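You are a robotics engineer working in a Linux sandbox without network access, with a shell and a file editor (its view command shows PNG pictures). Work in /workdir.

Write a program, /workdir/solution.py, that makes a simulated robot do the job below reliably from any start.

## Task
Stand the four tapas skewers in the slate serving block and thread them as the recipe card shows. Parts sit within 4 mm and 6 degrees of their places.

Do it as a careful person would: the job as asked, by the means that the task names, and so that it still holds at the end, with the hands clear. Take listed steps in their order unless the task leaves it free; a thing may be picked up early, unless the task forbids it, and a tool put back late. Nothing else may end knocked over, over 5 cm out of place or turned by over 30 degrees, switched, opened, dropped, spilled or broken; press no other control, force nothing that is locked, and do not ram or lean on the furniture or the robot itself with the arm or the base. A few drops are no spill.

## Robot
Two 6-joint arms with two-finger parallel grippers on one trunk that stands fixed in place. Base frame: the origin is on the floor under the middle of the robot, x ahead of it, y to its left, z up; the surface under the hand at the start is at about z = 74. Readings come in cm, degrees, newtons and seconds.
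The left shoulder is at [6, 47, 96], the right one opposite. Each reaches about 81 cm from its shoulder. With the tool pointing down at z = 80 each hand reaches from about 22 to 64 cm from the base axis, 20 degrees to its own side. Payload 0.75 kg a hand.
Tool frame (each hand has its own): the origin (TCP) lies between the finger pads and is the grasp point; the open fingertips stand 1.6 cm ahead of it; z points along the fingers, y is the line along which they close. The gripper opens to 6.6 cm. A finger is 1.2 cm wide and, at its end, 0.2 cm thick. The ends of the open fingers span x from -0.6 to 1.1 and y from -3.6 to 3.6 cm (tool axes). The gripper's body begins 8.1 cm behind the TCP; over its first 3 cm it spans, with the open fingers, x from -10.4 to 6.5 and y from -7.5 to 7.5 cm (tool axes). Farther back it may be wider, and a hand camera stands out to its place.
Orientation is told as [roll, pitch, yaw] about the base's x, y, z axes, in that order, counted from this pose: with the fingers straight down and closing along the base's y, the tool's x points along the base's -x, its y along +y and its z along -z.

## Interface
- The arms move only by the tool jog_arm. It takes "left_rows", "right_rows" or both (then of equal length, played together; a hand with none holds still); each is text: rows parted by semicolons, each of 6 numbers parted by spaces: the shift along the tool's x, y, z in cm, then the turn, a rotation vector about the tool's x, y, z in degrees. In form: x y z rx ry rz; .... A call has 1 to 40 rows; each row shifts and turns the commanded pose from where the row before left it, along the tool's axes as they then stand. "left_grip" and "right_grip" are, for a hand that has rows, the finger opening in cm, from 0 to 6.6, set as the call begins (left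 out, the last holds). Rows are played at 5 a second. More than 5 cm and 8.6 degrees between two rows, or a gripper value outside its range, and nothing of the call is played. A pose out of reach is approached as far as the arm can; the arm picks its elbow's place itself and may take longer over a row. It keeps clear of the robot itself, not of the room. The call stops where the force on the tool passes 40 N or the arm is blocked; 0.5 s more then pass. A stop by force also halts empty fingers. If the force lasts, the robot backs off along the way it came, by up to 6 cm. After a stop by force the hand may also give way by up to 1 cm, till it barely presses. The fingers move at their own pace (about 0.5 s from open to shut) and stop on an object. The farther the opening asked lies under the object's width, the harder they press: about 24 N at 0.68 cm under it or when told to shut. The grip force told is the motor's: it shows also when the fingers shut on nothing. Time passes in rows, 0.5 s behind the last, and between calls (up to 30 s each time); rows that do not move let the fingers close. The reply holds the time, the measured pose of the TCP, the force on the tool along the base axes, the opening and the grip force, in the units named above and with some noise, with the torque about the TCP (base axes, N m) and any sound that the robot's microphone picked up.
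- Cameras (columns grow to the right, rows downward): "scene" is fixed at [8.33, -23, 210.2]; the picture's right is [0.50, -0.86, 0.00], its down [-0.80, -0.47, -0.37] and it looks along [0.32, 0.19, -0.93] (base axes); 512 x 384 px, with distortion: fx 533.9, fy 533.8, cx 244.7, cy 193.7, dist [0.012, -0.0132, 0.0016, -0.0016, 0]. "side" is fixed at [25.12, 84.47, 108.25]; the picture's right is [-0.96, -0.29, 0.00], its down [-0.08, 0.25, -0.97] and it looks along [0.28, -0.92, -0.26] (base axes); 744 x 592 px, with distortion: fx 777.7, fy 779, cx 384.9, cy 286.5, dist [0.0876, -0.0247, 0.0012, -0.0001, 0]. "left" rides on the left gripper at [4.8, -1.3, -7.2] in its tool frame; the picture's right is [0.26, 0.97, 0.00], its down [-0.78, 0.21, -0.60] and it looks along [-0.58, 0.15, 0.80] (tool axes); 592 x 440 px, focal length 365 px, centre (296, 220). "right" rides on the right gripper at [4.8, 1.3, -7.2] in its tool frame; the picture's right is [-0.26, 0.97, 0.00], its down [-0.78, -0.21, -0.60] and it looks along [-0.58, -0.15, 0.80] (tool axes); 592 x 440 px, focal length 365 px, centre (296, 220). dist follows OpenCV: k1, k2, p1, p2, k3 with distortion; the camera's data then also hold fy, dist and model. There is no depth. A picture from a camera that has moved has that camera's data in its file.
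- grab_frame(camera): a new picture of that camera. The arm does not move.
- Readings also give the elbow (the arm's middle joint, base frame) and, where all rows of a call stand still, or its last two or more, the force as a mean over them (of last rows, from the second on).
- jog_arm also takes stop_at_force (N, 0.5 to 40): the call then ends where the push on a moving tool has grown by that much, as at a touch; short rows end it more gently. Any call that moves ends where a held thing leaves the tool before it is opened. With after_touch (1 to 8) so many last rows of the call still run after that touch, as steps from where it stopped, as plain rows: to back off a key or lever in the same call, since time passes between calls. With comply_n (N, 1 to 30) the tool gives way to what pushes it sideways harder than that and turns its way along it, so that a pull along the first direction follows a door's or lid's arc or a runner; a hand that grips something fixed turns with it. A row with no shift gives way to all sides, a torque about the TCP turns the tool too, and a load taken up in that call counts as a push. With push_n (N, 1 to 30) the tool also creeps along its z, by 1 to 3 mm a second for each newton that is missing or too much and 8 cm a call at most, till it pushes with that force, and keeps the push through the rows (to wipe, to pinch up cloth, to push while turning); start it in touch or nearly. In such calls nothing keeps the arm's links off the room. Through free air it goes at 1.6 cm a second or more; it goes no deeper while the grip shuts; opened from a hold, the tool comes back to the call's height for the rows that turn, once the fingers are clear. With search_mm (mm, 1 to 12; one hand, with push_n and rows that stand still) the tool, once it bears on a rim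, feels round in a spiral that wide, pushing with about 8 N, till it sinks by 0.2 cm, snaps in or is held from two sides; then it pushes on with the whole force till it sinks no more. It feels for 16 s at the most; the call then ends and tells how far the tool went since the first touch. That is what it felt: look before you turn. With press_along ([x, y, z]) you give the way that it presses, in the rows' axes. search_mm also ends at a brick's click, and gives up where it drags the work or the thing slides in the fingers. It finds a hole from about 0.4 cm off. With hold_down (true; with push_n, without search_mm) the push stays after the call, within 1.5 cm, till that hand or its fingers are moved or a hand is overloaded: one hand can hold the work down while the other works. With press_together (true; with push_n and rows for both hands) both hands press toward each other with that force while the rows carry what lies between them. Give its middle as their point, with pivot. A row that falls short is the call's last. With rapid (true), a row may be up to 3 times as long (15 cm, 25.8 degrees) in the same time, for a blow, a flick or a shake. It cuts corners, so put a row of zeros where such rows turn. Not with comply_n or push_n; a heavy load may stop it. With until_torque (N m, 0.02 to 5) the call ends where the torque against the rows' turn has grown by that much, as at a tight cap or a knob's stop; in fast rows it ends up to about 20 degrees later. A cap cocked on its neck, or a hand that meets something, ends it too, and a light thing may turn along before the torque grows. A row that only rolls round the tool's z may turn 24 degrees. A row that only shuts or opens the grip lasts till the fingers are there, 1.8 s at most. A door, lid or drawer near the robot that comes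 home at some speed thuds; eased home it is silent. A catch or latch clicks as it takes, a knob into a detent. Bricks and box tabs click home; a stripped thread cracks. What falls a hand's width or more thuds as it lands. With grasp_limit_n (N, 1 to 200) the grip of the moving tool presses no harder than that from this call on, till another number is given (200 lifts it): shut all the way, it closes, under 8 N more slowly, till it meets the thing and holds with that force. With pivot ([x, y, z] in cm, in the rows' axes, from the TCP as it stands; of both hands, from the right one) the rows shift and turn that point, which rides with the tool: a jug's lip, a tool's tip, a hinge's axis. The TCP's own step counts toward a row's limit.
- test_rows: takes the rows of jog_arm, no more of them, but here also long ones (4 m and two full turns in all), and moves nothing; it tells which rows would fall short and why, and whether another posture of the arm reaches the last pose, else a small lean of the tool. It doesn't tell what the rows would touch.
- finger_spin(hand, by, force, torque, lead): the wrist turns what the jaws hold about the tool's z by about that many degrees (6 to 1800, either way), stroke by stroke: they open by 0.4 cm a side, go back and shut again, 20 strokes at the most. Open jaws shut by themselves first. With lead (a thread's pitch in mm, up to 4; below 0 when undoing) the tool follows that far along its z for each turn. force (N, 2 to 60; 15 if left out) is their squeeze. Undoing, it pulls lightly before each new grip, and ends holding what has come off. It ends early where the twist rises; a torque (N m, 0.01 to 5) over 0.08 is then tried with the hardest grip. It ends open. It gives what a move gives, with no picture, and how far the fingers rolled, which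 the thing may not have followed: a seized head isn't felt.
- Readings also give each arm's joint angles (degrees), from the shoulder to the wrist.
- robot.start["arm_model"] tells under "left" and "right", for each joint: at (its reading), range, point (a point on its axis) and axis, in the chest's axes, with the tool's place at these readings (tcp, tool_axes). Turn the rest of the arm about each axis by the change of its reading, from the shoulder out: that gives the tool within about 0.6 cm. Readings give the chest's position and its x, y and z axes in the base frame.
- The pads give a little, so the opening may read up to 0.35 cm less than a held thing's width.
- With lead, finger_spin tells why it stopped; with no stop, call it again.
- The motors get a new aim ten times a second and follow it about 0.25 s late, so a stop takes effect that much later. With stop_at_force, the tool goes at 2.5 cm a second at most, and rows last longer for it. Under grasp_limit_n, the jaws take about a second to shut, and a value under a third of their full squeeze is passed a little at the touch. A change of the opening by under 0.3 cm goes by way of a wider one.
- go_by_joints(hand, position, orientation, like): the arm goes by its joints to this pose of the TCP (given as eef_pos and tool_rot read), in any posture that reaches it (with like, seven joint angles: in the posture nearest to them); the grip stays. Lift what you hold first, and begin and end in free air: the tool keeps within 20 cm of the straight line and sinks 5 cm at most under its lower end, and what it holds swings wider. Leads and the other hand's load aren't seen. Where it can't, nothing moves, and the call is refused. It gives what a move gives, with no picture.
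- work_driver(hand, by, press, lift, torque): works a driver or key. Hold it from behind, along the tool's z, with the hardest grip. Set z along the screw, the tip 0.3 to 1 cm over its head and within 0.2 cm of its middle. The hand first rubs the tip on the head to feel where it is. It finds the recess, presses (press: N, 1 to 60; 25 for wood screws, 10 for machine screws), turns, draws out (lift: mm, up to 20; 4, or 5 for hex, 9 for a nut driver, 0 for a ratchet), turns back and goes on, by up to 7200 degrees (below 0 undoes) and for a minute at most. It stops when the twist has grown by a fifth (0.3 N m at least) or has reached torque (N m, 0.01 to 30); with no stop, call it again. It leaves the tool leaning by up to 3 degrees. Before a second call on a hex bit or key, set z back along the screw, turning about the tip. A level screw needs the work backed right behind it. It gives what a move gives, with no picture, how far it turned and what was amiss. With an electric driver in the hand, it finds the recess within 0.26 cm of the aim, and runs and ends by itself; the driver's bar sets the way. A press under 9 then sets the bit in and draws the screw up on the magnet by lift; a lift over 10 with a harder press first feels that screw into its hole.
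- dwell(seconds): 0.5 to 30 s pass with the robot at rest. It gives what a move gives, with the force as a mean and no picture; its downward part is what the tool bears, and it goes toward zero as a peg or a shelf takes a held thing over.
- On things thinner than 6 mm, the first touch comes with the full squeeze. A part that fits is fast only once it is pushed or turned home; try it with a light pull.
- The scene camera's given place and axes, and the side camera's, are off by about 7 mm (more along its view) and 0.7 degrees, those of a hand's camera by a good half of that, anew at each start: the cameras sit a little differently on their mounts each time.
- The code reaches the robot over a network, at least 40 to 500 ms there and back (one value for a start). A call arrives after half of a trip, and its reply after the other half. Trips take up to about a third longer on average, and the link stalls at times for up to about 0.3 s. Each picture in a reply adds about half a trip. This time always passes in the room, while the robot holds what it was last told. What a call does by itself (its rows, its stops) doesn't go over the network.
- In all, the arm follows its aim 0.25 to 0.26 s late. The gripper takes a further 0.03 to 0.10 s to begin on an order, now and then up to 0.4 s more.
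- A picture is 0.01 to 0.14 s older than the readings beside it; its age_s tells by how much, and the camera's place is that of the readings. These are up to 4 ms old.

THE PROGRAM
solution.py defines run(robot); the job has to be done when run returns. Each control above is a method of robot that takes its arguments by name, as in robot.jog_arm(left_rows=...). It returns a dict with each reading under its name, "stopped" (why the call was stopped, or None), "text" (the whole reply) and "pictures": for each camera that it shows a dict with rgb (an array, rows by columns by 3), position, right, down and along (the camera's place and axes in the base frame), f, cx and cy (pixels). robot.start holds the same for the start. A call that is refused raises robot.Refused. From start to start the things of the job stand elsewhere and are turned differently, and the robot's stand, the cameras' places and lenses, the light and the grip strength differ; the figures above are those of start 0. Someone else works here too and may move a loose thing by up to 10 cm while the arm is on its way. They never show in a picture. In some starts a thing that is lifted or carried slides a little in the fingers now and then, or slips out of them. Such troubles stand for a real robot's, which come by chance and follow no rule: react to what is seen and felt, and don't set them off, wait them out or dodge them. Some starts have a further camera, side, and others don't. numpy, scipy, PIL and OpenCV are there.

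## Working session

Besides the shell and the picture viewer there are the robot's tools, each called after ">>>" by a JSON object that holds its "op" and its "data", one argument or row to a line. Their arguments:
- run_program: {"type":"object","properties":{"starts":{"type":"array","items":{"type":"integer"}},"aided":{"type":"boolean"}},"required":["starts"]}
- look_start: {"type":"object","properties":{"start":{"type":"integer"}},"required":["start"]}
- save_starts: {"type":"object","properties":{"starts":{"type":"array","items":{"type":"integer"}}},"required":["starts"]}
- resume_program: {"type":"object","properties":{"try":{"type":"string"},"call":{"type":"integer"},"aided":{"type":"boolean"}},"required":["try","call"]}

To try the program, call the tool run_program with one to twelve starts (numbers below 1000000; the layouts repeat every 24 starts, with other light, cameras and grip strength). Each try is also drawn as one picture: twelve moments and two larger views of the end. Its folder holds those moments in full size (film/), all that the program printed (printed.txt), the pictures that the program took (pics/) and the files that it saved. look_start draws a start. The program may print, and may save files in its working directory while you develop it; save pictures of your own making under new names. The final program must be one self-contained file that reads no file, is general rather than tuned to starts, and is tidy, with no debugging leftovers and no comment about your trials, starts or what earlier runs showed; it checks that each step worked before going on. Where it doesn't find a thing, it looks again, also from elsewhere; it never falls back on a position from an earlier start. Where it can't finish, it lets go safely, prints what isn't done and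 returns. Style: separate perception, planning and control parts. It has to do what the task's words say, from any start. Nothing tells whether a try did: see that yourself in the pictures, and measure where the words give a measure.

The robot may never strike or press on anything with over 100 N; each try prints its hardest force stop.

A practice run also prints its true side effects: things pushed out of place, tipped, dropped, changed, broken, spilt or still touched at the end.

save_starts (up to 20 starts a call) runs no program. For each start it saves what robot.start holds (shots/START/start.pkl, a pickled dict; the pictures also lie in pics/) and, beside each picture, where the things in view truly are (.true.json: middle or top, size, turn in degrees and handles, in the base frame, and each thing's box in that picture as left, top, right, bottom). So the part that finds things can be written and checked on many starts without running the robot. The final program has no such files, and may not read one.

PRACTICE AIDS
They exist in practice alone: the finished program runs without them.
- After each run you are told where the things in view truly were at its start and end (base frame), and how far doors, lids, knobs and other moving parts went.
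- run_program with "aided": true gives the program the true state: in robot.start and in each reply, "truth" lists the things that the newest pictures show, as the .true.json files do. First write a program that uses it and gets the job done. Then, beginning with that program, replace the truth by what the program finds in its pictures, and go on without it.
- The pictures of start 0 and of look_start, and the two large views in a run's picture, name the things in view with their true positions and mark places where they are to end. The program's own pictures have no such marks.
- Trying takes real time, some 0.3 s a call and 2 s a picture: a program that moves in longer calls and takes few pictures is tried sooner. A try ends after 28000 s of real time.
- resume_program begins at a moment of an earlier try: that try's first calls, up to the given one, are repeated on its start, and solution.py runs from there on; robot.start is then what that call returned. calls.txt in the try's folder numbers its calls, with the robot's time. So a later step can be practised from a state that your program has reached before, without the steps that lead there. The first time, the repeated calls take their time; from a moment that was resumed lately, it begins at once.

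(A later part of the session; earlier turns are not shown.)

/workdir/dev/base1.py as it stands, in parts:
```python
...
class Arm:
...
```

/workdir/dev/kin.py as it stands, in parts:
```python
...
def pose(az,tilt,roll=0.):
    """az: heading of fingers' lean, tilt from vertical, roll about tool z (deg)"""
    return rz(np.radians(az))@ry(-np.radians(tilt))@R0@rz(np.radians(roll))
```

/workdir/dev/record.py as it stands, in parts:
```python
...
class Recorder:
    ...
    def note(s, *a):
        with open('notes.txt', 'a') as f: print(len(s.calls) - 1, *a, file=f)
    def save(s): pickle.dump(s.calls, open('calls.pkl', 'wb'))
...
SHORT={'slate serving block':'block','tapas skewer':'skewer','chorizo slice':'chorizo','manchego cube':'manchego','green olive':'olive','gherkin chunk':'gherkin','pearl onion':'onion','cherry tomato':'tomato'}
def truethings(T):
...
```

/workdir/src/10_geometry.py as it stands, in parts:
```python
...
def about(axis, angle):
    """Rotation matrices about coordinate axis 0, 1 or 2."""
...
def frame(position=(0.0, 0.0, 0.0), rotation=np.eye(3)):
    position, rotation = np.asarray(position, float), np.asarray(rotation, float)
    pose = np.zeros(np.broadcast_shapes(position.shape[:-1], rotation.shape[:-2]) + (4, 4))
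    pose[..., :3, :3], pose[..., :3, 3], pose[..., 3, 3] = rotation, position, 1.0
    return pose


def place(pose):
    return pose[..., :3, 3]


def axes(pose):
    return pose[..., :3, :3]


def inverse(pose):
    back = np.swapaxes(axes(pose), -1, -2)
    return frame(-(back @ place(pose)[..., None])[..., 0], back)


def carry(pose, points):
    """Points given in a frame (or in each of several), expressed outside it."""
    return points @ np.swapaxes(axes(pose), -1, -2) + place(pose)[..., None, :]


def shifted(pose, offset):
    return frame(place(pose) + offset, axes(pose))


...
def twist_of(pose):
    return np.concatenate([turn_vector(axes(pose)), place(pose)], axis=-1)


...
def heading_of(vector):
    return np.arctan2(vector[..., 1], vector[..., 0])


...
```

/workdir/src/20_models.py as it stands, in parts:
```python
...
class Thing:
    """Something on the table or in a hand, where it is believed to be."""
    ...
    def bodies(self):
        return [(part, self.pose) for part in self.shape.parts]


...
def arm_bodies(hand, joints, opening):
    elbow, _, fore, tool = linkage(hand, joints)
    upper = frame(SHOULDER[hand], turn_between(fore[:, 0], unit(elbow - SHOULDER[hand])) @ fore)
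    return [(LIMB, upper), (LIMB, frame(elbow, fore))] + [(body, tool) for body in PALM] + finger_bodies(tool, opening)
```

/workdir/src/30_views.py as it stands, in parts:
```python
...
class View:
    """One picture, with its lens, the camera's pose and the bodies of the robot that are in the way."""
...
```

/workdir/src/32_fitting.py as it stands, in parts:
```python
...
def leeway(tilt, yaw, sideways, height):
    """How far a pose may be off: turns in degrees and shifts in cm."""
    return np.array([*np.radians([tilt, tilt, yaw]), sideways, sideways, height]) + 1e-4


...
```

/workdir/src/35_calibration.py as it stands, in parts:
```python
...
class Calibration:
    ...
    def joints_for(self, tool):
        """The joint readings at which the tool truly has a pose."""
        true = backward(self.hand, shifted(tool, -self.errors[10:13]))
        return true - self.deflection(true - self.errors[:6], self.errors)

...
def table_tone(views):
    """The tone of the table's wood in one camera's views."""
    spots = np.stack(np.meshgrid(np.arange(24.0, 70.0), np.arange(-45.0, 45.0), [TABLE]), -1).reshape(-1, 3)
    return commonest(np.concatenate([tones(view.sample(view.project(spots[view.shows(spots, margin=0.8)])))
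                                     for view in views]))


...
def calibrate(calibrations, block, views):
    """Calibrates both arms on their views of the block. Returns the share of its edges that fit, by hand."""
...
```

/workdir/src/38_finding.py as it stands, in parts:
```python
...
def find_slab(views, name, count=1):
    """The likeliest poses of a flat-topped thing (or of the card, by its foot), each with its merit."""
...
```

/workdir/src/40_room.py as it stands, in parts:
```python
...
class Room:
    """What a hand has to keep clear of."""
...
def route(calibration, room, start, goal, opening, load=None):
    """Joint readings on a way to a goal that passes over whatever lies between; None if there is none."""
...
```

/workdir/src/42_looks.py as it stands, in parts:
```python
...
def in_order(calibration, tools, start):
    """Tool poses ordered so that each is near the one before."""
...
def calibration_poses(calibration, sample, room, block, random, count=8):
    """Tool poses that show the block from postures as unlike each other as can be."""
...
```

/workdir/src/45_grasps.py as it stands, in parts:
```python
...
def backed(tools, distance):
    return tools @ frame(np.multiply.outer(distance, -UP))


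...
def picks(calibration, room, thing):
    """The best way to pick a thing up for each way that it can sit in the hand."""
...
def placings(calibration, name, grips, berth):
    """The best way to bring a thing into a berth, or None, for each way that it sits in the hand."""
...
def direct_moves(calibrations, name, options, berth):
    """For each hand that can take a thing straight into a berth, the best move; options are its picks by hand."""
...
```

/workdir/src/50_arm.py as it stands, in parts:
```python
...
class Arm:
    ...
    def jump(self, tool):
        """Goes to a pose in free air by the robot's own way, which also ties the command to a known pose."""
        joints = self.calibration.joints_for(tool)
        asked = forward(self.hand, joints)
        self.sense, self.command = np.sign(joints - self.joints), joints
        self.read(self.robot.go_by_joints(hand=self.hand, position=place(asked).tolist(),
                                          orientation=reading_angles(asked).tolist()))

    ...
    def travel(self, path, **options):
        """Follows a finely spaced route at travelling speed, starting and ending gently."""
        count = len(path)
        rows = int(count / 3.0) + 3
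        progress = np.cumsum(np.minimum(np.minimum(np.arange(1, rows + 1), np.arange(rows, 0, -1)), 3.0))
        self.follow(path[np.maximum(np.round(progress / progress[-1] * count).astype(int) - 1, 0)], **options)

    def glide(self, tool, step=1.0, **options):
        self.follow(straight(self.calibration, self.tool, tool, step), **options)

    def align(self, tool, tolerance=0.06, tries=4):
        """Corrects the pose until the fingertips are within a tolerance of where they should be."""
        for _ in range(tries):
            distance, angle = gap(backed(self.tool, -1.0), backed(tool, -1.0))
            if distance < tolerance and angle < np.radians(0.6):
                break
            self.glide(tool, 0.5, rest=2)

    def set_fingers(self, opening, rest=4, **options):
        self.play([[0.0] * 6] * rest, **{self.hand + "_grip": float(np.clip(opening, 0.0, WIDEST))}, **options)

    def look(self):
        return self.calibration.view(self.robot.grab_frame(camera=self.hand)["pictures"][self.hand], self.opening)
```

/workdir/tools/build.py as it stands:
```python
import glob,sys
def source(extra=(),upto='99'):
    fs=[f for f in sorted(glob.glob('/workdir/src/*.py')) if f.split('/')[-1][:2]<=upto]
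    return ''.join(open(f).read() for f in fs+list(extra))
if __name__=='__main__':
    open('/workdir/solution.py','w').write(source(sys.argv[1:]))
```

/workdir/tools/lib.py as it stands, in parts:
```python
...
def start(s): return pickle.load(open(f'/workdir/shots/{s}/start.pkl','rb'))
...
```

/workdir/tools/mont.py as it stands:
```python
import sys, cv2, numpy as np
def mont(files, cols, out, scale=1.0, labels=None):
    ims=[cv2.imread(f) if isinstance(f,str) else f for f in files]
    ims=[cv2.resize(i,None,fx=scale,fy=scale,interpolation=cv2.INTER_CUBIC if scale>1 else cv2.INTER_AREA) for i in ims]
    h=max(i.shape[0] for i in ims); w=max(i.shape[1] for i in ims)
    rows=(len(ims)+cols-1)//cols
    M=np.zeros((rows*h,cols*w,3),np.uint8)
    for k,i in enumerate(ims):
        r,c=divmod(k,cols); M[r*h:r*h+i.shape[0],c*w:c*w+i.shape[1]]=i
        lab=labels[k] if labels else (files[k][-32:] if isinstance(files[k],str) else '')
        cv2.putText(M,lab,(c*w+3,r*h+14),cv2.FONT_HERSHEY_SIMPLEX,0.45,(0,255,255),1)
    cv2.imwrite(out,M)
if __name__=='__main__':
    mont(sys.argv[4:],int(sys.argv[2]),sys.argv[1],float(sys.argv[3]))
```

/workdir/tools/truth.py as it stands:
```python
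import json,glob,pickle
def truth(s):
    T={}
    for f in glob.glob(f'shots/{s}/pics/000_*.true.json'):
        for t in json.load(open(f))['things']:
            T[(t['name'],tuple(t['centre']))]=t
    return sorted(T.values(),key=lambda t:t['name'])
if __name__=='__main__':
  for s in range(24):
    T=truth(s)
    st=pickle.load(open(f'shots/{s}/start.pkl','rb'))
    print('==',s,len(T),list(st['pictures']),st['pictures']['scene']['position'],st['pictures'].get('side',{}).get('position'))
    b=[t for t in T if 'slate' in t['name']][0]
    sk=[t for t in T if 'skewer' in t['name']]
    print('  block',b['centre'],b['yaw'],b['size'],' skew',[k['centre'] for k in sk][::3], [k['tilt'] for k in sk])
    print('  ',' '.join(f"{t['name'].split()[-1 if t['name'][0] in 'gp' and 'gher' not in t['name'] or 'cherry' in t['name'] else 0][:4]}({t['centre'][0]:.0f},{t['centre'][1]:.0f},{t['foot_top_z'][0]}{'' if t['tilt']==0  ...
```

```bash
cd /workdir && python3 -c "
import sys; sys.path.insert(0,'tools')
from lib import *
for s in (10,34,58):
    st=start(s); print(s,list(st['pictures']),st['left_eef_pos'],[(t['centre'],t['tilt']) for t in truth(s)][5:12:2])
"
cat > dev/exp1.py <<'EOF'

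PARK = {hand: frame((25.0, side * 42.0, 104.0), TOOL_DOWN) for hand, side in zip(HANDS, (1, -1))}
def setup(R):
    arms = {h: Arm(R, h) for h in HANDS}; cal = {h: a.calibration for h, a in arms.items()}
    for h, a in arms.items(): a.jump(PARK[h])
    scene = View(R.grab_frame(camera='scene')['pictures']['scene'])
    scene.screens = [b for h, a in arms.items() for b in arm_bodies(h, a.joints, WIDEST)]; scene.wood = table_tone([scene])
    block = Thing('block', find_slab([scene], 'block')[0][0]); card = Thing('card', find_slab([scene], 'card')[0][0])
    room = Room([block, card]); rnd = np.random.default_rng(0); views = {}
    for h, a in arms.items():
        sample = a.look(); views[h] = []
        for tool in in_order(cal[h], calibration_poses(cal[h], sample, room, block, rnd), a.joints):
            a.travel(route(cal[h], room, a.tool, tool, WIDEST), rest=2); views[h].append(a.look()); R.note('cal', h, np.degrees(a.joints), np.degrees(a.joints - cal[h].joints_for(tool)))
        a.travel(route(cal[h], room, a.tool, PARK[h], WIDEST))
    R.note(calibrate(cal, block, views))
    T = truethings(R.start['truth']); tb = [t for t in T if t.name == 'block'][0]
    if tb.pose[:3, 0] @ block.pose[:3, 0] < 0: block.pose = block.pose @ frame(rotation=about(2, np.pi))
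    off = block.pose @ inverse(tb.pose); R.note('off', twist_of(inverse(tb.pose) @ block.pose))
    for t in T: t.pose = off @ t.pose
    sk = sorted([t for t in T if t.name == 'skewer'], key=lambda t: t.pose[0, 3]); c = np.mean([place(x.pose) for x in sk], 0); c[2] = TABLE
    rack = Thing('rack', frame(c, about(2, heading_of(place(sk[-1].pose) - place(sk[0].pose)))))
    boards = [Thing('board', p) for p, m in find_slab([scene], 'board', 2)]
    return arms, cal, [block, rack, card] + boards, sk, [t for t in T if t.name in PIECES], off
def tru(R, name, near, off):
    c = [t for t in R.truth if SHORT.get(t['name']) == name]
    if not c: return None
    t = min(c, key=lambda t: np.linalg.norm(np.array(t['centre']) - near)); return (carry(off, np.array([t['centre']]))[0] - (3 * UP if name == 'skewer' else 0), t['yaw'], t['tilt'])
def st(R, a, tag, tool):
    R.note(tag, 'err', place(a.tool) - place(tool), 'rot %.2f' % np.degrees(gap(a.tool, tool)[1]), 'w', a.opening, a.squeeze, R.last.get(a.hand + '_force'))
def do(R, arms, cal, thing, others, berth, off, target=None, force=None, lean=None, drop=None):
    room = Room(others + [thing])
    opts = {h: [p for p in picks(cal[h], room, thing) if lean is None or abs(np.degrees(np.arcsin(-p.grip[0, 2])) - lean) < 3] for h in HANDS}
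    mv = direct_moves(cal, thing.name, opts, berth)
    if not mv: R.note('no move', thing.name); return False
    m = min(mv, key=cost_of); a = arms[m.hand]; p = m.pick; R.note('==', thing.name, m.hand, 'cost', m.cost, 'axis', p.grip[:3, 2])
    a.travel(route(a.calibration, room, a.tool, backed(p.tool, BACK_OFF), p.opening), **{a.hand + '_grip': p.opening}); st(R, a, 'hover', backed(p.tool, BACK_OFF))
    rel = inverse(thing.pose) @ p.tool; views = []; bodies = [b for o in others for b in o.bodies()]
    for back, search in ((3.5, 1.5), (0, .5), (None, 0)):
        views.append(a.look())
        f = fit(thing, views, leeway(1, 8 if thing.name == 'manchego' else 0, 1., .3), search, bodies); thing.pose = f.pose
        R.note(' fit', place(f.pose), '%.2f %.2f' % (f.edges, f.colour), f.doubt[3:], tru(R, thing.name, place(f.pose), off))
        tool = backed(thing.pose @ rel, back or 0.)
        if back is not None: a.glide(tool, 1., rest=2); st(R, a, ' glide', tool)
        if not back: a.align(tool); st(R, a, ' align', tool)
    a.set_fingers(0, rest=7, **({'grasp_limit_n': force} if force else {})); st(R, a, 'closed', tool)
    def inhand():
        v = a.look(); thing.pose = v.tool @ grip
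        f = fit(thing, [v], np.array([.05, .15, .05, .3, .1, .3]), .3, basis=axes(v.tool), slack=0.); g = inverse(v.tool) @ f.pose
        R.note(' held', place(g), g[:3, 2], '%.2f %.2f' % (f.edges, f.colour), f.doubt, 'w', a.opening, 'at', place(f.pose), tru(R, thing.name, place(f.pose), off)); return g
    grip = inverse(a.tool) @ thing.pose; R.note(' grip', place(grip), grip[:3, 2]); inhand()
    tool = shifted(a.tool, 3.5 * UP); a.glide(tool, .7); st(R, a, 'lift', tool); grip = inhand()
    way = placings(a.calibration, thing.name, [grip], berth)[0]; R.note(' way', way.cost, way.drop)
    goal = way.pose; at = lambda h: shifted(goal @ inverse(grip), h * UP)
    a.travel(route(a.calibration, berth.room, a.tool, shifted(at(berth.entry + 1.5), -3 * at(0)[:3, 1] * [1, 1, 0]), a.opening, Thing(thing.name, grip)), rest=2)
    views = [a.look()]; a.glide(shifted(at(berth.entry + 1), 2.5 * at(0)[:3, 1]), 1., rest=2); views.append(a.look())
    a.glide(at(berth.entry), 1., rest=2); st(R, a, 'over', at(berth.entry)); grip = inhand(); views.append(a.look())
    for v in views: v.screens += [(b, v.tool @ grip) for b in thing.shape.parts]
    block = others[0]; f = fit(block, views, leeway(.3, .5, .3, .2), .3); R.note(' block', twist_of(inverse(block.pose) @ f.pose), '%.2f' % f.edges, f.doubt[3:])
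    goal = frame(carry(f.pose @ inverse(block.pose), place(goal)[None])[0], axes(goal))
    if target is not None:
        sk = Thing('skewer', f.pose @ inverse(block.pose) @ target.pose)
        f = fit(sk, views, leeway(1.5, 0, .1, .05), .3, [b for o in others if o is not target for b in o.bodies()], reaches=(.1, .08, .06)); tip = carry(f.pose, np.array([[0, 0, SKEWER_TIP]]))[0]
        R.note(' skewer', place(f.pose) - place(sk.pose), 'tip', tip - place(goal), '%.2f' % f.edges, f.doubt, tru(R, 'skewer', place(f.pose), off))
        goal = frame([*tip[:2], goal[2, 3]], axes(goal))
    a.glide(at(berth.entry - .6), .4, rest=2); a.align(at(berth.entry - .7)); st(R, a, 'aligned', at(berth.entry - .7))
    end = (way.drop if drop is None else drop) + .1
    for h in np.linspace(berth.entry - .7, end, 4 if berth.entry - end > 4 else 3)[1:]:
        a.glide(at(h), .4, free=False); st(R, a, 'down %.1f' % h, at(h)); inhand()
    a.set_fingers(a.opening + 1.1); st(R, a, 'open', at(end)); a.glide(backed(a.tool, BACK_OFF), 1.); v = a.look()
    thing.pose = goal; f = fit(thing, [v], leeway(3, 8, .3, .2), .4); R.note(' seated', place(f.pose) - place(goal), '%.2f' % f.edges, place(goal), tru(R, thing.name, place(goal), off))
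    o = arms[[h for h in HANDS if h != a.hand][0]]
    a.travel(route(a.calibration, Room(others + [thing]), a.tool, PARK[a.hand], a.opening))
    return True
def run(robot):
    R = Recorder(robot)
    try:
        arms, cal, F, sk, P, off = setup(R); block = F[0]; done = {}; v = robot.start['left_eef_pos'][0]
        holes = sorted(BLOCK_HOLES, key=lambda x: np.linalg.norm((carry(block.pose, np.array([[x, 0, 0]]))[0] - SHOULDER['right'])[:2]))[:2][::-1]
        for k, x, force in zip(sk, holes, (None, 10)):
            others = F + [t for t in sk + P if t is not k]
            if do(R, arms, cal, k, others, Berth(block.pose @ frame((x, 0, COLLAR_IN_BLOCK)), 3.2, .3, False, Room(others)), off, force=force): done[x] = [k]
        for x, names in zip(holes, (('chorizo', 'manchego', 'olive'), ('gherkin', 'onion', 'tomato'))):
            z = COLLAR_IN_BLOCK + COLLAR_TOP
            for name, force, drop in zip(names, (10, 10, None), (None, None, 2.) if x == holes[0] else (5., None, None)):
                if x not in done: break
                for p in [p for p in P if p.name == name and not p.tilt]:
                    others = F + [t for t in sk + P if t is not p]; h = p.shape.half[2]; rise = COLLAR_IN_BLOCK + SKEWER_TIP - z - h
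                    if do(R, arms, cal, p, others, Berth(block.pose @ frame((x, 0, z + h)), rise + h + 1.2, rise - .8, name == 'manchego', Room([o for o in others if o not in done[x][1:]])), off, done[x][0], force, drop=drop):
                        z += 2 * h; done[x].append(p); break
    except Exception:
        import traceback; R.note(traceback.format_exc()); print(traceback.format_exc()[-400:])
    R.save()
EOF
python3 tools/build.py dev/record.py dev/exp1.py && python3 -c "import solution"
```

```text
10 ['scene', 'right', 'left', 'side'] [34.4, 7.59, 103.68] [([34.0, 17.5, 76.4], 0), ([60.7, 28.4, 75.0], 0), ([66.9, -25.5, 74.9], 0), ([43.0, -1.4, 75.7], 0)]
34 ['scene', 'right', 'left', 'side'] [34.23, 8.36, 98.42] [([34.0, 17.5, 76.4], 0), ([60.7, 28.4, 75.0], 0), ([66.9, -25.5, 74.9], 0), ([43.0, -1.4, 75.7], 0)]
58 ['scene', 'right', 'left', 'side'] [28.21, 6.09, 106.85] [([34.0, 17.5, 76.4], 0), ([60.7, 28.4, 75.0], 0), ([66.9, -25.5, 74.9], 0), ([43.0, -1.4, 75.7], 0)]
```

>>> {"op": "run_program", "data": {
  "starts": [18,20],
  "aided": true
}}

```text
start 18: the program ran to its end; ended at 546 s after 337 calls; force stops 0; side effects: none; picture: runs/009_start18/film.png
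truly, at the start (base frame, cm): slate serving block middle [40.0, -14.8, 75.7], turned 169.0 degrees; tapas skewer middle [46.6, -26.4, 80.9], turned -89.0 degrees; chorizo slice middle [72.3, 19.4, 74.6], turned -44.0 degrees; manchego cube middle [38.6, 10.3, 75.0], turned 163.0 degrees; green olive middle [46.1, 6.1, 75.2], turned -143.0 degrees; tapas skewer middle [50.8, -26.4, 80.9], turned -89.0 degrees; gherkin chunk middle [40.1, -25.3, 74.9], turned 7.0 degrees; pearl onion middle [51.6, -2.9, 74.9], turned 46.0 degrees; cherry tomato middle [65.6, -46.3, 75.2], turned 121.0 degrees; tapas skewer middle [55.0, -26.3, 80.9], turned -89.0 degrees; chorizo slice middle [65.3, 8.3, 74.6], turned -151.0 degrees; manchego cube middle [40.1, 25.5, 75.0], turned -50.0 degrees; green olive middle [56.2, 31.4, 75.2], turned 13.0 degrees; tapas skewer middle [59.2, -26.3, 80.9], turned -89.0 degrees; gherkin chunk middle [64.2, -36.8, 74.9], turned 161.0 degrees; pearl onion middle [60.3, -15.1, 74.9], turned 93.0 degrees
truly, at the end (base frame, cm): slate serving block middle [40.0, -14.8, 75.7], turned 169.0 degrees; tapas skewer middle [46.6, -26.4, 80.9], turned -89.0 degrees; chorizo slice middle [72.3, 19.4, 74.6], turned -44.0 degrees; manchego cube middle [38.6, 10.3, 75.0], turned 163.0 degrees; green olive middle [46.1, 6.1, 75.2], turned -143.0 degrees; tapas skewer middle [50.8, -26.4, 80.9], turned -89.0 degrees; gherkin chunk middle [40.1, -25.3, 74.9], turned 7.0 degrees; pearl onion middle [51.6, -2.9, 74.9], turned 46.0 degrees; cherry tomato middle [65.6, -46.3, 75.2], turned 121.0 degrees; tapas skewer middle [55.0, -26.3, 80.9], turned -89.0 degrees; chorizo slice middle [65.3, 8.3, 74.6], turned -151.0 degrees; manchego cube middle [40.1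, 25.5, 75.0], turned -50.0 degrees; green olive middle [56.2, 31.4, 75.2], turned 13.0 degrees; tapas skewer middle [59.2, -26.3, 80.9], turned -89.0 degrees; gherkin chunk middle [64.2, -36.8, 74.9], turned 161.0 degrees; pearl onion middle [60.3, -15.1, 74.9], turned 93.0 degrees

start 20: the program ran to its end; ended at 578 s after 326 calls; force stops 0; side effects: none; picture: runs/009_start20/film.png
truly, at the start (base frame, cm): slate serving block middle [47.5, 0.4, 75.7], turned 13.0 degrees; tapas skewer middle [36.5, -24.5, 80.9], turned -94.0 degrees; chorizo slice middle [46.3, 21.0, 75.8], turned -165.0 degrees; manchego cube middle [40.8, 11.9, 75.0], turned -163.0 degrees; green olive middle [65.4, -9.3, 75.2], turned 34.0 degrees; tapas skewer middle [40.7, -24.8, 80.9], turned -94.0 degrees; gherkin chunk middle [63.4, -30.4, 74.9], turned 143.0 degrees; pearl onion middle [39.6, -35.6, 74.9], turned 175.0 degrees; cherry tomato middle [48.8, -34.0, 76.4], turned 11.0 degrees; tapas skewer middle [44.9, -25.1, 80.9], turned -94.0 degrees; chorizo slice middle [65.1, 10.5, 74.6], turned 38.0 degrees; manchego cube middle [55.6, 31.3, 75.0], turned 38.0 degrees; green olive middle [63.8, 19.1, 76.4], turned -101.0 degrees; tapas skewer middle [49.1, -25.4, 80.9], turned -94.0 degrees; gherkin chunk middle [40.6, -10.3, 74.9], turned 151.0 degrees; pearl onion middle [55.6, -19.5, 74.9], turned -116.0 degrees
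truly, at the end (base frame, cm): slate serving block middle [47.5, 0.4, 75.7], turned 13.0 degrees; tapas skewer middle [51.9, 0.0, 78.1], turned 87.0 degrees; chorizo slice middle [43.8, -0.2, 78.0], turned 163.0 degrees; manchego cube middle [45.0, -6.9, 75.0], turned -54.0 degrees; green olive middle [63.2, -13.8, 75.0], turned -99.0 degrees; tapas skewer middle [38.8, -1.7, 81.5], turned -32.0 degrees; gherkin chunk middle [38.8, -1.6, 80.3], turned 172.0 degrees; pearl onion middle [38.8, -1.7, 82.1], turned -168.0 degrees; cherry tomato middle [38.7, -1.7, 84.3], turned 36.0 degrees; tapas skewer middle [45.5, -25.1, 80.9], turned -94.0 degrees; chorizo slice middle [65.1, 10.5, 74.6], turned 38.0 degrees; manchego cube middle [55.6, 31.3, 75.0], turned 38.0 degrees; green olive middle [63.8, 19.1, 76.4], turned -101.0 degrees; tapas skewer middle [49.7, -25.4, 80.9], turned -94.0 degrees; gherkin chunk middle [40.6, -10.3, 74.9], turned 151.0 degrees; pearl onion middle [55.6, -19.5, 74.9], turned -116.0 degrees
```

```bash
cd /workdir && cat runs/009_start18/notes.txt | cut -c1-230 | head -70; cat runs/009_start18/printed.txt | head -c 600
```

```text
6 cal left [  5.9  -12.94  20.4   11.15 111.82  24.81] [ 0.21 -0.01 -0.25 -0.16 -0.09  0.03]
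8 cal left [ -3.14  13.4    5.96   3.69  85.82 -21.49] [-0.24 -0.04  0.06  0.13 -0.24 -0.26]
10 cal left [ 19.43 -19.38  25.78 -16.6   70.45 -34.97] [-0.16  0.04  0.07  0.11  0.15 -0.03]
12 cal left [ -14.2   -16.18   25.08   13.32   59.15 -147.36] [ 0.18  0.03 -0.22  0.01 -0.2   0.2 ]
14 cal left [  24.29   -0.26    4.6   -10.97   62.78 -149.66] [ 0.15  0.51 -0.24 -0.36  0.41  0.21]
17 cal left [-40.67 -14.64  21.2   13.93  95.64 -41.72] [ 0.03  0.02  0.03 -0.16 -0.23 -0.11]
19 cal left [-12.5  -14.86  34.71  41.32  83.18  84.8 ] [-0.15 -0.31  0.07  0.17  0.12 -0.25]
21 cal left [-18.33  18.5  -18.88  40.85  86.31 152.42] [-0.03 -0.11  0.44 -0.13 -0.07  0.08]
25 cal right [ 42.14   5.98  -7.74   4.6   82.46 -52.52] [ 0.16 -0.08 -0.02  0.04 -0.24 -0.09]
27 cal right [ 67.62  16.92  -3.45 -35.77  56.39 -52.58] [ 0.07  0.41 -0.14 -0.06  0.1  -0.06]
29 cal right [ 61.32  46.21 -44.94  24.74  63.29  28.03] [-0.04 -0.07 -0.57 -0.16  0.35  0.07]
31 cal right [  2.43  17.38  -5.98  17.1  113.17 -63.97] [-0.14 -0.04  0.04  0.16 -0.09  0.33]
33 cal right [ -21.01    1.75    2.81   15.67   79.67 -138.52] [ 0.34 -0.05  0.2  -0.48 -0.04  0.03]
35 cal right [ 13.26 -21.49  36.88  10.2   73.08 -68.09] [-0.21  0.15 -0.45  0.3   0.41 -0.01]
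37 cal right [  64.13   43.66  -46.25  -19.31   47.46 -100.43] [ 0.32 -0.32  0.55  0.   -0.2  -0.17]
40 cal right [-12.87  34.53 -29.32  43.31  88.97 152.15] [-0.1  -0.11  0.23 -0.25  0.01  0.2 ]
41 {'left': np.float64(0.38047095497987526), 'right': np.float64(0.488496616298182)}
41 off [  0.     0.     0.17  19.15 -79.62   0.  ]
41 == skewer left cost 3.2349385909353487 axis [ 0.57  0.   -0.82]
42 hover err [ 0.06  0.01 -0.08] rot 0.30 w 3.68 0.0 [-0.6, 0.2, 1.1]
43  fit [45.33 56.71 77.9 ] 0.27 0.97 [0.05 1.   0.3 ] (array([44.9 , 56.72, 77.9 ]), -89.0, 0)
44  glide err [ 0.02 -0.11  0.05] rot 0.51 w 3.68 0.1 [0.9, 0.6, 1.3]
45  fit [45.27 55.6  77.91] 0.22 0.96 [0.04 0.14 0.3 ] (array([44.9 , 56.72, 77.9 ]), -89.0, 0)
46  glide err [-0.13  0.09 -0.12] rot 0.59 w 3.68 0.1 [-0.4, -0.5, 0.2]
50  align err [ 0.07  0.   -0.  ] rot 0.26 w 3.68 0.0 [-0.1, 0.0, 0.7]
51  fit [45.24 55.57 77.89] 0.19 0.95 [0.03 0.07 0.23] (array([44.9 , 56.72, 77.9 ]), -89.0, 0)
55  align err [ 0.11  0.06 -0.13] rot 0.15 w 3.68 0.1 [1.3, 2.0, -2.4]
56 closed err [ 0.15  0.07 -0.07] rot 0.10 w 0.01 18.1 [0.3, 1.3, -1.9]
56  grip [0.37 0.16 1.27] [ 0.57  0.   -0.82]
57  held [0.17 0.17 1.16] [ 0.58 -0.01 -0.81] 0.05 0.87 [0.03 0.02 0.04 0.15 0.1  0.27] w 0.01 at [45.11 55.7  77.83] (array([44.9 , 56.72, 77.9 ]), -89.0, 0)
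58 lift err [-0.2  -0.17 -0.08] rot 0.49 w 0.01 18.1 [0.5, -1.2, -2.8]
59  held [0.16 0.15 1.21] [ 0.58 -0.01 -0.82] 0.09 0.89 [0.04 0.03 0.05 0.14 0.09 0.26] w 0.01 at [44.92 55.51 81.24] (array([44.9 , 56.72, 77.9 ]), -89.0, 0)
59  way 1.5147683016167661 0.0
64 over err [ 0.04 -0.1  -0.03] rot 0.21 w 0.01 18.3 [-2.6, -1.4, 1.6]
65  held [0.19 0.17 1.19] [ 0.59 -0.01 -0.81] 0.26 0.15 [0.03 0.01 0.04 0.11 0.06 0.24] w 0.01 at [33.3  66.92 81.68] (array([44.9 , 56.72, 77.9 ]), -89.0, 0)
66  block [-0.    0.   -0.01 -0.11 -0.19 -0.1 ] 0.25 [0.14 0.05 0.16]
69 aligned err [-0.    0.01 -0.01] rot 0.06 w 0.01 18.2 [0.5, 0.5, 2.0]
70 down 1.3 err [-0.01 -0.   -0.01] rot 0.08 w 0.01 18.2 [-0.3, 0.4, 0.7]
71  held [0.17 0.14 1.23] [ 0.59 -0.01 -0.81] 0.30 0.13 [0.03 0.01 0.04 0.11 0.06 0.24] w 0.01 at [33.4  67.22 79.61] (array([44.9 , 56.72, 77.9 ]), -89.0, 0)
72 down 0.1 err [-0.1  -0.04 -0.07] rot 0.34 w 0.01 18.2 [-1.3, -1.4, 1.6]
73  held [0.17 0.17 1.17] [ 0.58 -0.03 -0.81] 0.27 0.10 [0.03 0.01 0.04 0.1  0.06 0.24] w 0.01 at [33.29 67.2  78.4 ] (array([44.9 , 56.72, 77.9 ]), -89.0, 0)
74 open err [ 0.01  0.02 -0.19] rot 0.17 w 1.09 0.1 [-0.2, 0.6, 0.1]
76  seated [ 0.23 -0.24  0.04] 0.25 [33.5  67.28 78.39] (array([44.9 , 56.72, 77.9 ]), -89.0, 0)
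77 == skewer left cost 3.510892727784313 axis [ 0.57  0.   -0.82]
78 hover err [-0.2 -0.1 -0.1] rot 0.64 w 3.7 0.1 [-2.0, 0.0, 1.3]
79  fit [49.4  58.49 77.93] 0.16 0.69 [0.08 0.16 0.29] (array([49.04, 57.45, 77.9 ]), -89.0, 0)
80  glide err [0.16 0.1  0.17] rot 0.49 w 3.7 0.1 [-0.5, -0.1, 2.0]
81  fit [49.41 58.56 77.87] 0.18 0.63 [0.06 0.14 0.26] (array([49.04, 57.45, 77.9 ]), -89.0, 0)
82  glide err [0.12 0.04 0.04] rot 0.26 w 3.7 0.0 [0.4, -0.2, 1.7]
85  align err [-0.02  0.04 -0.02] rot 0.30 w 3.7 0.1 [-0.3, -0.3, 1.6]
86  fit [49.46 58.55 77.9 ] 0.18 0.61 [0.05 0.08 0.17] (array([49.04, 57.45, 77.9 ]), -89.0, 0)
90  align err [-0.  0. -0.] rot 0.47 w 3.7 0.0 [-3.4, -0.4, 2.2]
91 closed err [ 0.11 -0.01  0.04] rot 0.39 w 0.02 12.9 [-2.0, -0.1, 0.4]
91  grip [ 0.3  -0.11  1.35] [ 0.57  0.   -0.82]
92  held [ 0.01 -0.08  1.2 ] [ 0.6   0.01 -0.8 ] 0.32 0.33 [0.03 0.01 0.04 0.11 0.07 0.24] w 0.02 at [49.54 58.13 77.83] (array([49.04, 57.45, 77.9 ]), -89.0, 0)
93 lift err [ 0.21 -0.13  0.18] rot 0.26 w 0.02 12.5 [1.6, 0.5, -2.6]
94  held [ 0.53 -0.12  1.42] [ 0.55  0.01 -0.83] 0.31 0.27 [0.03 0.01 0.04 0.1  0.07 0.23] w 0.02 at [49.72 58.58 81.64] (array([49.04, 57.45, 77.9 ]), -89.0, 0)
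94  way 1.7797739052470019 0.0
100 over err [-0.02 -0.15  0.  ] rot 0.24 w 0.02 13.4 [-2.1, -1.7, 1.6]
101  held [ 0.41 -0.06  1.31] [ 0.58  0.03 -0.81] 0.22 0.69 [0.03 0.02 0.04 0.1  0.06 0.24] w 0.02 at [27.2  67.1  81.71] (array([44.9 , 56.72, 77.9 ]), -89.0, 0)
102  block [-0.    0.   -0.01  0.01  0.03 -0.12] 0.68 [0.05 0.04 0.07]
104 aligned err [0.03 0.02 0.04] rot 0.27 w 0.02 13.0 [-1.5, -2.4, 1.5]
105 down 1.3 err [-0.01  0.14  0.06] rot 0.30 w 0.02 12.7 [-0.1, 0.9, 2.4]
106  held [ 0.38 -0.04  1.18] [ 0.57 -0.01 -0.82] 0.29 0.63 [0.03 0.01 0.04 0.1  0.06 0.23] w 0.02 at [27.23 67.35 79.81] (array([44.9 , 56.72, 77.9 ]), -89.0, 0)
107 down 0.1 err [-0.01  0.14  0.05] rot 0.36 w 0.02 13.2 [0.1, 0.6, 1.5]
108  held [ 0.37 -0.07  1.32] [ 0.56  0.01 -0.83] 0.32 0.62 [0.03 0.01 0.04 0.1  0.06 0.24] w 0.02 at [27.22 67.27 78.43] (array([44.9 , 56.72, 77.9 ]), -89.0, 0)
109 open err [0.05 0.07 0.01] rot 0.19 w 1.09 0.1 [0.3, 1.0, 1.0]
111  seated [-0.05  0.5  -0.05] 0.20 [27.38 67.21 78.37] (array([44.9 , 56.72, 77.9 ]), -89.0, 0)
112 no move chorizo
112 == chorizo left cost 6.015410774650246 axis [ 0.57  0.   -0.82]
```

```bash
cd /workdir && cat runs/009_start20/notes.txt | sed 's/array//g' | cut -c1-210 | sed -n '17,135p'
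```

```text
40 {'left': np.float64(0.9117659052709537), 'right': np.float64(0.9405650847567342)}
40 off [ 0.    0.    0.    0.14 -0.15  0.  ]
40 == skewer right cost 3.396344424463026 axis [ 0.57  0.   -0.82]
41 hover err [-0.1  -0.03 -0.15] rot 0.11 w 3.7 0.0 [1.0, 0.9, 1.7]
42  fit [ 36.65 -24.77  77.45] 0.92 0.94 [0.05 0.07 0.13] (([ 36.79, -24.66,  77.9 ]), -94.0, 0)
43  glide err [-0.18  0.17  0.07] rot 0.40 w 3.7 0.0 [0.2, 1.1, 2.0]
44  fit [ 36.65 -24.74  77.49] 0.95 0.95 [0.03 0.04 0.07] (([ 36.79, -24.66,  77.9 ]), -94.0, 0)
45  glide err [-0.02  0.07 -0.02] rot 0.21 w 3.7 0.0 [-0.1, 0.8, 2.0]
49  align err [0.   0.02 0.01] rot 0.33 w 3.7 0.1 [-2.9, -2.8, 1.0]
50  fit [ 36.66 -24.69  77.57] 0.95 0.95 [0.02 0.03 0.05] (([ 36.79, -24.66,  77.9 ]), -94.0, 0)
52  align err [-0.02  0.01  0.01] rot 0.17 w 3.7 0.1 [3.0, 2.2, -2.3]
53 closed err [-0.04 -0.02  0.06] rot 0.26 w 1.26 25.3 [2.1, 3.5, 0.4]
53  grip [ 0.26 -0.04  1.35] [ 0.57 -0.   -0.82]
54  held [ 0.28 -0.01  1.35] [ 0.58 -0.02 -0.82] 0.34 0.77 [0.03 0.02 0.04 0.06 0.06 0.12] w 1.26 at [ 36.77 -24.68  77.6 ] (([ 36.89, -24.76,  77.9 ]), -93.0, 3)
55 lift err [ 0.16 -0.01  0.03] rot 0.28 w 1.25 25.8 [2.6, 1.9, -2.3]
56  held [ 0.   -0.11  1.11] [ 0.61 -0.01 -0.79] 0.48 0.77 [0.03 0.02 0.04 0.1  0.07 0.2 ] w 1.25 at [ 37.02 -24.3   81.15] (([ 37.09, -24.76,  81.4 ]), -93.0, 2)
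56  way 2.4318337145567033 0.0
61 over err [-0.06 -0.08 -0.19] rot 0.44 w 1.25 25.3 [-2.5, -3.7, 0.6]
62  held [ 0.   -0.11  1.11] [ 0.62 -0.02 -0.79] 0.44 0.64 [0.03 0.02 0.04 0.1  0.07 0.2 ] w 1.25 at [44.79 -0.3  81.57] (([45.07, -0.52, 81.8 ]), 14.0, 2)
63  block [-0.    0.   -0.    0.05  0.03  0.05] 0.83 [0.03 0.03 0.02]
68 aligned err [ 0.05 -0.19 -0.07] rot 0.62 w 1.25 24.6 [1.8, 3.4, -2.4]
69 down 1.3 err [0.12 0.07 0.35] rot 0.48 w 1.25 24.6 [-1.3, -1.8, 4.8]
70  held [-0.01 -0.1   1.1 ] [ 0.61 -0.02 -0.79] 0.52 0.63 [0.03 0.01 0.04 0.1  0.07 0.21] w 1.25 at [45.   -0.11 80.23] (([45.27, -0.32, 80.5 ]), 14.0, 3)
71 down 0.1 err [0.59 0.28 1.38] rot 1.43 w 1.25 24.5 [-2.2, -4.4, 12.0]
72  held [-0.29 -0.09  1.04] [ 0.63  0.   -0.78] 0.20 0.64 [0.04 0.03 0.05 0.1  0.07 0.19] w 1.25 at [45.25  0.05 79.94] (([46.17, -0.02, 80.5 ]), 14.0, 7)
73 open err [0.12 0.19 0.1 ] rot 0.42 w 2.33 0.0 [-0.7, -0.2, 0.9]
75  seated [ 0.14 -0.17 -0.02] 0.22 [44.8  -0.34 78.55] (([51.97,  0.01, 75.1 ]), 89.0, 90)
77 == skewer right cost 3.2745106169523703 axis [ 0.57  0.   -0.82]
78 hover err [ 0.01  0.18 -0.15] rot 0.88 w 3.76 0.2 [0.0, 0.5, 1.9]
79  fit [ 41.12 -25.08  77.45] 0.90 0.91 [0.05 0.07 0.13] (([ 41.29, -24.94,  77.9 ]), -94.0, 0)
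80  glide err [-0.1   0.08  0.05] rot 0.30 w 3.76 0.0 [0.2, 0.8, 1.4]
81  fit [ 41.13 -25.06  77.49] 0.94 0.92 [0.03 0.04 0.07] (([ 41.29, -24.94,  77.9 ]), -94.0, 0)
82  glide err [-0.02 -0.06 -0.06] rot 0.41 w 3.76 0.0 [0.8, 0.1, 0.4]
86  align err [-0.   -0.02 -0.01] rot 0.17 w 3.76 0.1 [-0.3, -0.4, -1.7]
87  fit [ 41.12 -25.01  77.55] 0.95 0.92 [0.02 0.03 0.05] (([ 41.29, -24.94,  77.9 ]), -94.0, 0)
91  align err [ 0.06 -0.01  0.05] rot 0.19 w 3.76 0.1 [-2.8, -2.6, 1.3]
92 closed err [0.09 0.01 0.06] rot 0.11 w 1.31 9.1 [-0.9, 0.4, 2.5]
92  grip [0.28 0.09 1.36] [ 0.57  0.   -0.82]
93  held [0.34 0.   1.22] [ 0.59 -0.01 -0.81] 0.95 0.88 [0.03 0.01 0.04 0.05 0.04 0.11] w 1.31 at [ 41.37 -24.94  77.75] (([ 41.59, -24.94,  77.9 ]), -97.0, 0)
94 lift err [-0.02 -0.05 -0.24] rot 0.29 w 1.31 9.1 [0.0, 0.0, -1.9]
95  held [ 0.26 -0.01  1.33] [ 0.58 -0.   -0.81] 0.94 0.90 [0.03 0.01 0.04 0.05 0.04 0.11] w 1.31 at [ 41.35 -24.96  80.89] (([ 41.59, -24.94,  81.2 ]), -97.0, 0)
95  way 2.018852906154014 0.0
100 over err [-0.11  0.13 -0.07] rot 0.20 w 1.31 8.7 [-1.7, -5.3, 1.3]
101  held [ 0.32 -0.02  1.27] [ 0.58 -0.   -0.81] 0.94 0.74 [0.03 0.01 0.04 0.05 0.04 0.1 ] w 1.31 at [38.99 -1.52 81.76] (([38.98, -1.65, 82.  ]), -40.0, 0)
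102  block [-0.    0.   -0.    0.08 -0.01  0.  ] 0.93 [0.04 0.03 0.02]
104 aligned err [ 0.01  0.01 -0.06] rot 0.25 w 1.31 9.1 [2.4, 7.0, -2.3]
105 down 1.3 err [-0.    0.08  0.42] rot 0.31 w 1.31 9.0 [-0.4, -0.6, 4.0]
106  held [ 0.32 -0.02  1.26] [ 0.58 -0.01 -0.81] 0.94 0.68 [0.03 0.01 0.04 0.04 0.03 0.1 ] w 1.31 at [39.14 -1.55 80.27] (([39.08, -1.65, 80.5 ]), -40.0, 0)
107 down 0.1 err [ 0.17 -0.08  0.77] rot 0.45 w 1.32 9.2 [-2.4, -5.4, 7.4]
108  held [0.2  0.   1.36] [ 0.59 -0.01 -0.8 ] 0.31 0.43 [0.03 0.01 0.04 0.12 0.06 0.17] w 1.32 at [39.4  -1.84 79.13] (([39.98, -2.15, 80.2 ]), -44.0, 10)
109 open err [ 0.18 -0.18  0.16] rot 0.32 w 2.45 0.0 [-0.1, -0.7, 1.0]
111  seated [ 0.01  0.01 -0.13] 0.87 [38.99 -1.76 78.51] (([38.98, -1.85, 78.5 ]), -32.0, 0)
112 == chorizo left cost 1.9862551069588383 axis [-0.26  0.   -0.97]
113 hover err [-0.1  -0.02 -0.03] rot 0.25 w 4.68 0.0 [-3.0, 2.9, 1.2]
114  fit [46.27 21.11 75.97] 0.89 0.63 [0.04 0.05 0.07] (([46.37, 20.88, 75.8 ]), -165.0, 0)
115  glide err [-0.18 -0.32  0.03] rot 0.87 w 4.68 0.1 [-2.6, 1.8, 2.0]
116  fit [46.28 21.13 75.94] 0.91 0.58 [0.03 0.03 0.04] (([46.37, 20.88, 75.8 ]), -165.0, 0)
117  glide err [-0.02 -0.01  0.03] rot 0.16 w 4.68 0.0 [-3.3, 2.3, 1.6]
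117  align err [-0.02 -0.01  0.03] rot 0.16 w 4.68 0.0 [-3.3, 2.3, 1.6]
118  fit [46.26 21.14 75.92] 0.92 0.55 [0.02 0.03 0.03] (([46.37, 20.88, 75.8 ]), -165.0, 0)
122  align err [-0.   -0.05  0.03] rot 0.28 w 4.68 0.0 [-0.9, -0.1, 1.1]
123 closed err [-0.06 -0.06 -0.02] rot 0.37 w 2.95 9.9 [-2.6, 1.2, 0.5]
123  grip [0.27 0.09 1.3 ] [-0.25 -0.   -0.97]
124  held [ 0.3  -0.01  1.26] [-0.26  0.   -0.97] 0.94 0.49 [0.02 0.02 0.04 0.02 0.02 0.04] w 2.95 at [46.26 21.11 75.92] (([46.37, 20.78, 75.9 ]), -165.0, 0)
125 lift err [-0.09  0.06 -0.22] rot 0.53 w 2.95 10.4 [0.7, -0.2, -2.6]
126  held [ 0.29 -0.02  1.26] [-0.25  0.   -0.97] 0.92 0.40 [0.02 0.02 0.04 0.02 0.02 0.04] w 2.95 at [46.18 21.16 79.2 ] (([46.27, 20.88, 79.1 ]), -165.0, 0)
126  way 0.665165061542646 0.0
131 over err [-0.12 -0.07  0.29] rot 0.37 w 2.95 10.0 [5.1, -5.2, -1.0]
132  held [ 0.32 -0.02  1.21] [-0.26 -0.   -0.96] 0.94 0.58 [0.02 0.02 0.04 0.02 0.02 0.04] w 2.95 at [44.8  -0.42 89.74] (([44.87, -0.72, 89.6 ]), 154.0, 1)
133  block [ 0.   -0.   -0.    0.06  0.08 -0.03] 0.92 [0.05 0.03 0.07]
133  skewer [ 0.16  0.07 -0.  ] tip [0.24 0.02 7.5 ] 0.11 [0.01 0.01 0.   0.06 0.06 0.05] (([51.97,  0.01, 75.1 ]), 89.0, 90)
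136 aligned err [-0.03 -0.03 -0.  ] rot 0.12 w 2.95 10.1 [6.9, -7.2, 0.5]
137 down 5.8 err [0.11 0.12 0.16] rot 0.43 w 2.95 9.8 [0.7, -1.1, 2.1]
138  held [ 0.33 -0.02  1.2 ] [-0.27 -0.   -0.96] 0.93 0.70 [0.02 0.02 0.04 0.02 0.01 0.04] w 2.95 at [45.29 -0.13 85.99] (([45.47, -0.42, 85.8 ]), 153.0, 2)
139 down 2.9 err [0.11 0.13 0.2 ] rot 0.46 w 2.95 9.7 [0.4, 0.2, 1.5]
140  held [ 0.32 -0.02  1.22] [-0.27 -0.   -0.96] 0.94 0.70 [0.02 0.02 0.04 0.02 0.02 0.04] w 2.95 at [45.33 -0.12 83.2 ] (([45.47, -0.42, 83.1 ]), 153.0, 2)
141 down 0.1 err [-0.01  0.19 -0.04] rot 0.21 w 2.95 9.7 [-0.2, 1.4, 1.3]
142  held [ 0.33 -0.02  1.2 ] [-0.27 -0.   -0.96] 0.94 0.73 [0.02 0.02 0.04 0.02 0.02 0.04] w 2.95 at [45.2  -0.06 80.15] (([45.27, -0.42, 80.  ]), 153.0, 1)
143 open err [-0.02  0.2  -0.13] rot 0.31 w 4.04 0.0 [-1.9, 1.8, -0.2]
145  seated [-0.15  0.21 -0.1 ] 0.31 [45.03 -0.28 80.12] (([44.57, -0.32, 78.5 ]), 157.0, 23)
146 == manchego left cost 1.5132398523414843 axis [-0.34  0.   -0.94]
147 hover err [ 0.27 -0.05  0.18] rot 0.50 w 3.76 0.1 [-3.3, 2.2, 0.2]
148  fit [41.   11.76 74.7 ] 0.88 0.72 [0.05 0.06 0.09] (([40.92, 11.76, 75.  ]), -163.0, 0)
149  glide err [0.01 0.07 0.03] rot 0.12 w 3.76 0.1 [-3.4, 2.6, 0.0]
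150  fit [40.99 11.74 74.66] 0.89 0.73 [0.03 0.04 0.05] (([40.92, 11.76, 75.  ]), -163.0, 0)
151  glide err [ 0.19 -0.07  0.31] rot 0.59 w 3.7 0.1 [-6.1, 6.2, 7.6]
155  align err [ 0.2  -0.08  0.27] rot 0.49 w 3.69 0.0 [-0.9, 3.1, 18.7]
156  fit [40.97 11.79 74.73] 0.85 0.71 [0.02 0.03 0.03] (([40.92, 11.76, 75.  ]), -163.0, 0)
160  align err [ 0.16 -0.08  0.2 ] rot 1.17 w 3.77 0.9 [5.4, -4.2, 14.6]
161 closed err [0.52 0.27 0.16] rot 1.03 w 2.01 9.3 [4.1, -2.7, 13.8]
161  grip [ 0.23 -0.59  1.19] [-0.35  0.02 -0.94]
162  held [ 0.38 -0.4   1.02] [-0.37  0.02 -0.93] 0.54 0.61 [0.03 0.02 0.02 0.03 0.02 0.05] w 2.01 at [41.27 12.05 74.8 ] (([41.61, 12.06, 75.  ]), -165.0, 2)
163 lift err [-0.48  0.31 -0.38] rot 1.40 w 2.01 9.1 [0.3, -1.0, -3.5]
164  held [ 0.37 -0.57  1.02] [-0.39  0.01 -0.92] 0.47 0.52 [0.03 0.02 0.03 0.03 0.03 0.06] w 2.01 at [40.61 12.32 77.96] (([41.11, 12.46, 78.1 ]), -165.0, 3)
164  way 0.7559922285533314 0.0
169 over err [-0.33  0.33 -0.32] rot 1.05 w 2.01 9.2 [6.7, -5.8, 0.3]
170  held [ 0.38 -0.34  1.02] [-0.38  0.02 -0.92] 0.52 0.54 [0.03 0.02 0.02 0.03 0.03 0.05] w 2.01 at [44.82 -0.01 89.45] (([45.17,  0.08, 89.6 ]), -167.0, 2)
171  block [-0.    0.   -0.    0.04  0.11  0.04] 0.92 [0.08 0.05 0.11]
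171  skewer [-0.03 -0.03 -0.  ] tip [-0.03 -0.01  5.85] 0.07 [0.02 0.01 0.   0.07 0.08 0.05] (([38.98, -1.85, 78.5 ]), -32.0, 0)
176 aligned err [ 0.04  0.07 -0.02] rot 0.26 w 2.01 9.6 [-1.8, 2.0, 0.8]
177 down 4.9 err [ 0.06  0.16 -0.04] rot 0.32 w 2.01 8.4 [-2.4, 2.2, 0.8]
178  held [0.37 0.01 1.06] [-0.36  0.03 -0.93] 0.86 0.48 [0.02 0.02 0.02 0.03 0.02 0.05] w 2.01 at [45.34 -0.06 86.61] (([45.27, -0.02, 86.8 ]), -166.0, 3)
179 down 2.5 err [0.2  0.   0.24] rot 0.07 w 2.01 8.9 [0.4, -0.5, 1.1]
180  held [0.38 0.02 1.05] [-0.36  0.03 -0.93] 0.85 0.50 [0.02 0.02 0.02 0.03 0.02 0.05] w 2.01 at [45.44 -0.2  84.48] (([45.37, -0.12, 84.7 ]), -166.0, 3)
181 down 0.1 err [0.16 0.02 0.18] rot 0.09 w 2.01 9.1 [-0.3, -0.9, 2.2]
182  held [0.4  0.01 1.02] [-0.36  0.03 -0.93] 0.83 0.50 [0.02 0.02 0.02 0.03 0.02 0.05] w 2.01 at [45.39 -0.16 82.05] (([45.37, -0.12, 82.2 ]), -166.0, 3)
183 open err [0.18 0.01 0.05] rot 0.17 w 3.13 0.1 [0.9, -0.7, 1.5]
185  seated [ 0.29  0.13 -0.13] 0.35 [44.74 -0.28 81.84] (([45.17, -0.32, 79.7 ]), -166.0, 0)
186 == olive right cost 3.5933125947653513 axis [-0.64  0.   -0.77]
187 hover err [-0.01 -0.02  0.08] rot 0.71 w 4.14 0.0 [-3.7, -2.5, 1.5]
188  fit [65.59 -9.5  75.22] 0.89 0.48 [0.06 0.05 0.06] (([65.62, -9.33, 75.2 ]), 34.0, 0)
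189  glide err [-0.18 -0.08 -0.23] rot 0.42 w 4.14 0.0 [-4.8, -2.2, 1.4]
190  fit [65.56 -9.51 75.24] 0.91 0.45 [0.04 0.03 0.04] (([65.62, -9.33, 75.2 ]), 34.0, 0)
191  glide err [-0.   -0.05  0.02] rot 0.47 w 4.14 0.0 [-7.0, -3.3, 2.2]
191  align err [-0.   -0.05  0.02] rot 0.47 w 4.14 0.0 [-7.0, -3.3, 2.2]
192  fit [65.39 -9.59 75.3 ] 0.89 0.37 [0.03 0.02 0.03] (([65.62, -9.33, 75.2 ]), 34.0, 0)
196  align err [-0.07  0.1  -0.05] rot 0.74 w 4.14 0.0 [-5.6, -3.4, 2.3]
197 closed err [-0.01 -0.04 -0.12] rot 1.14 w 1.9 9.7 [-1.7, -1.7, 2.2]
197  grip [0.2  0.03 0.96] [-0.64  0.01 -0.77]
```

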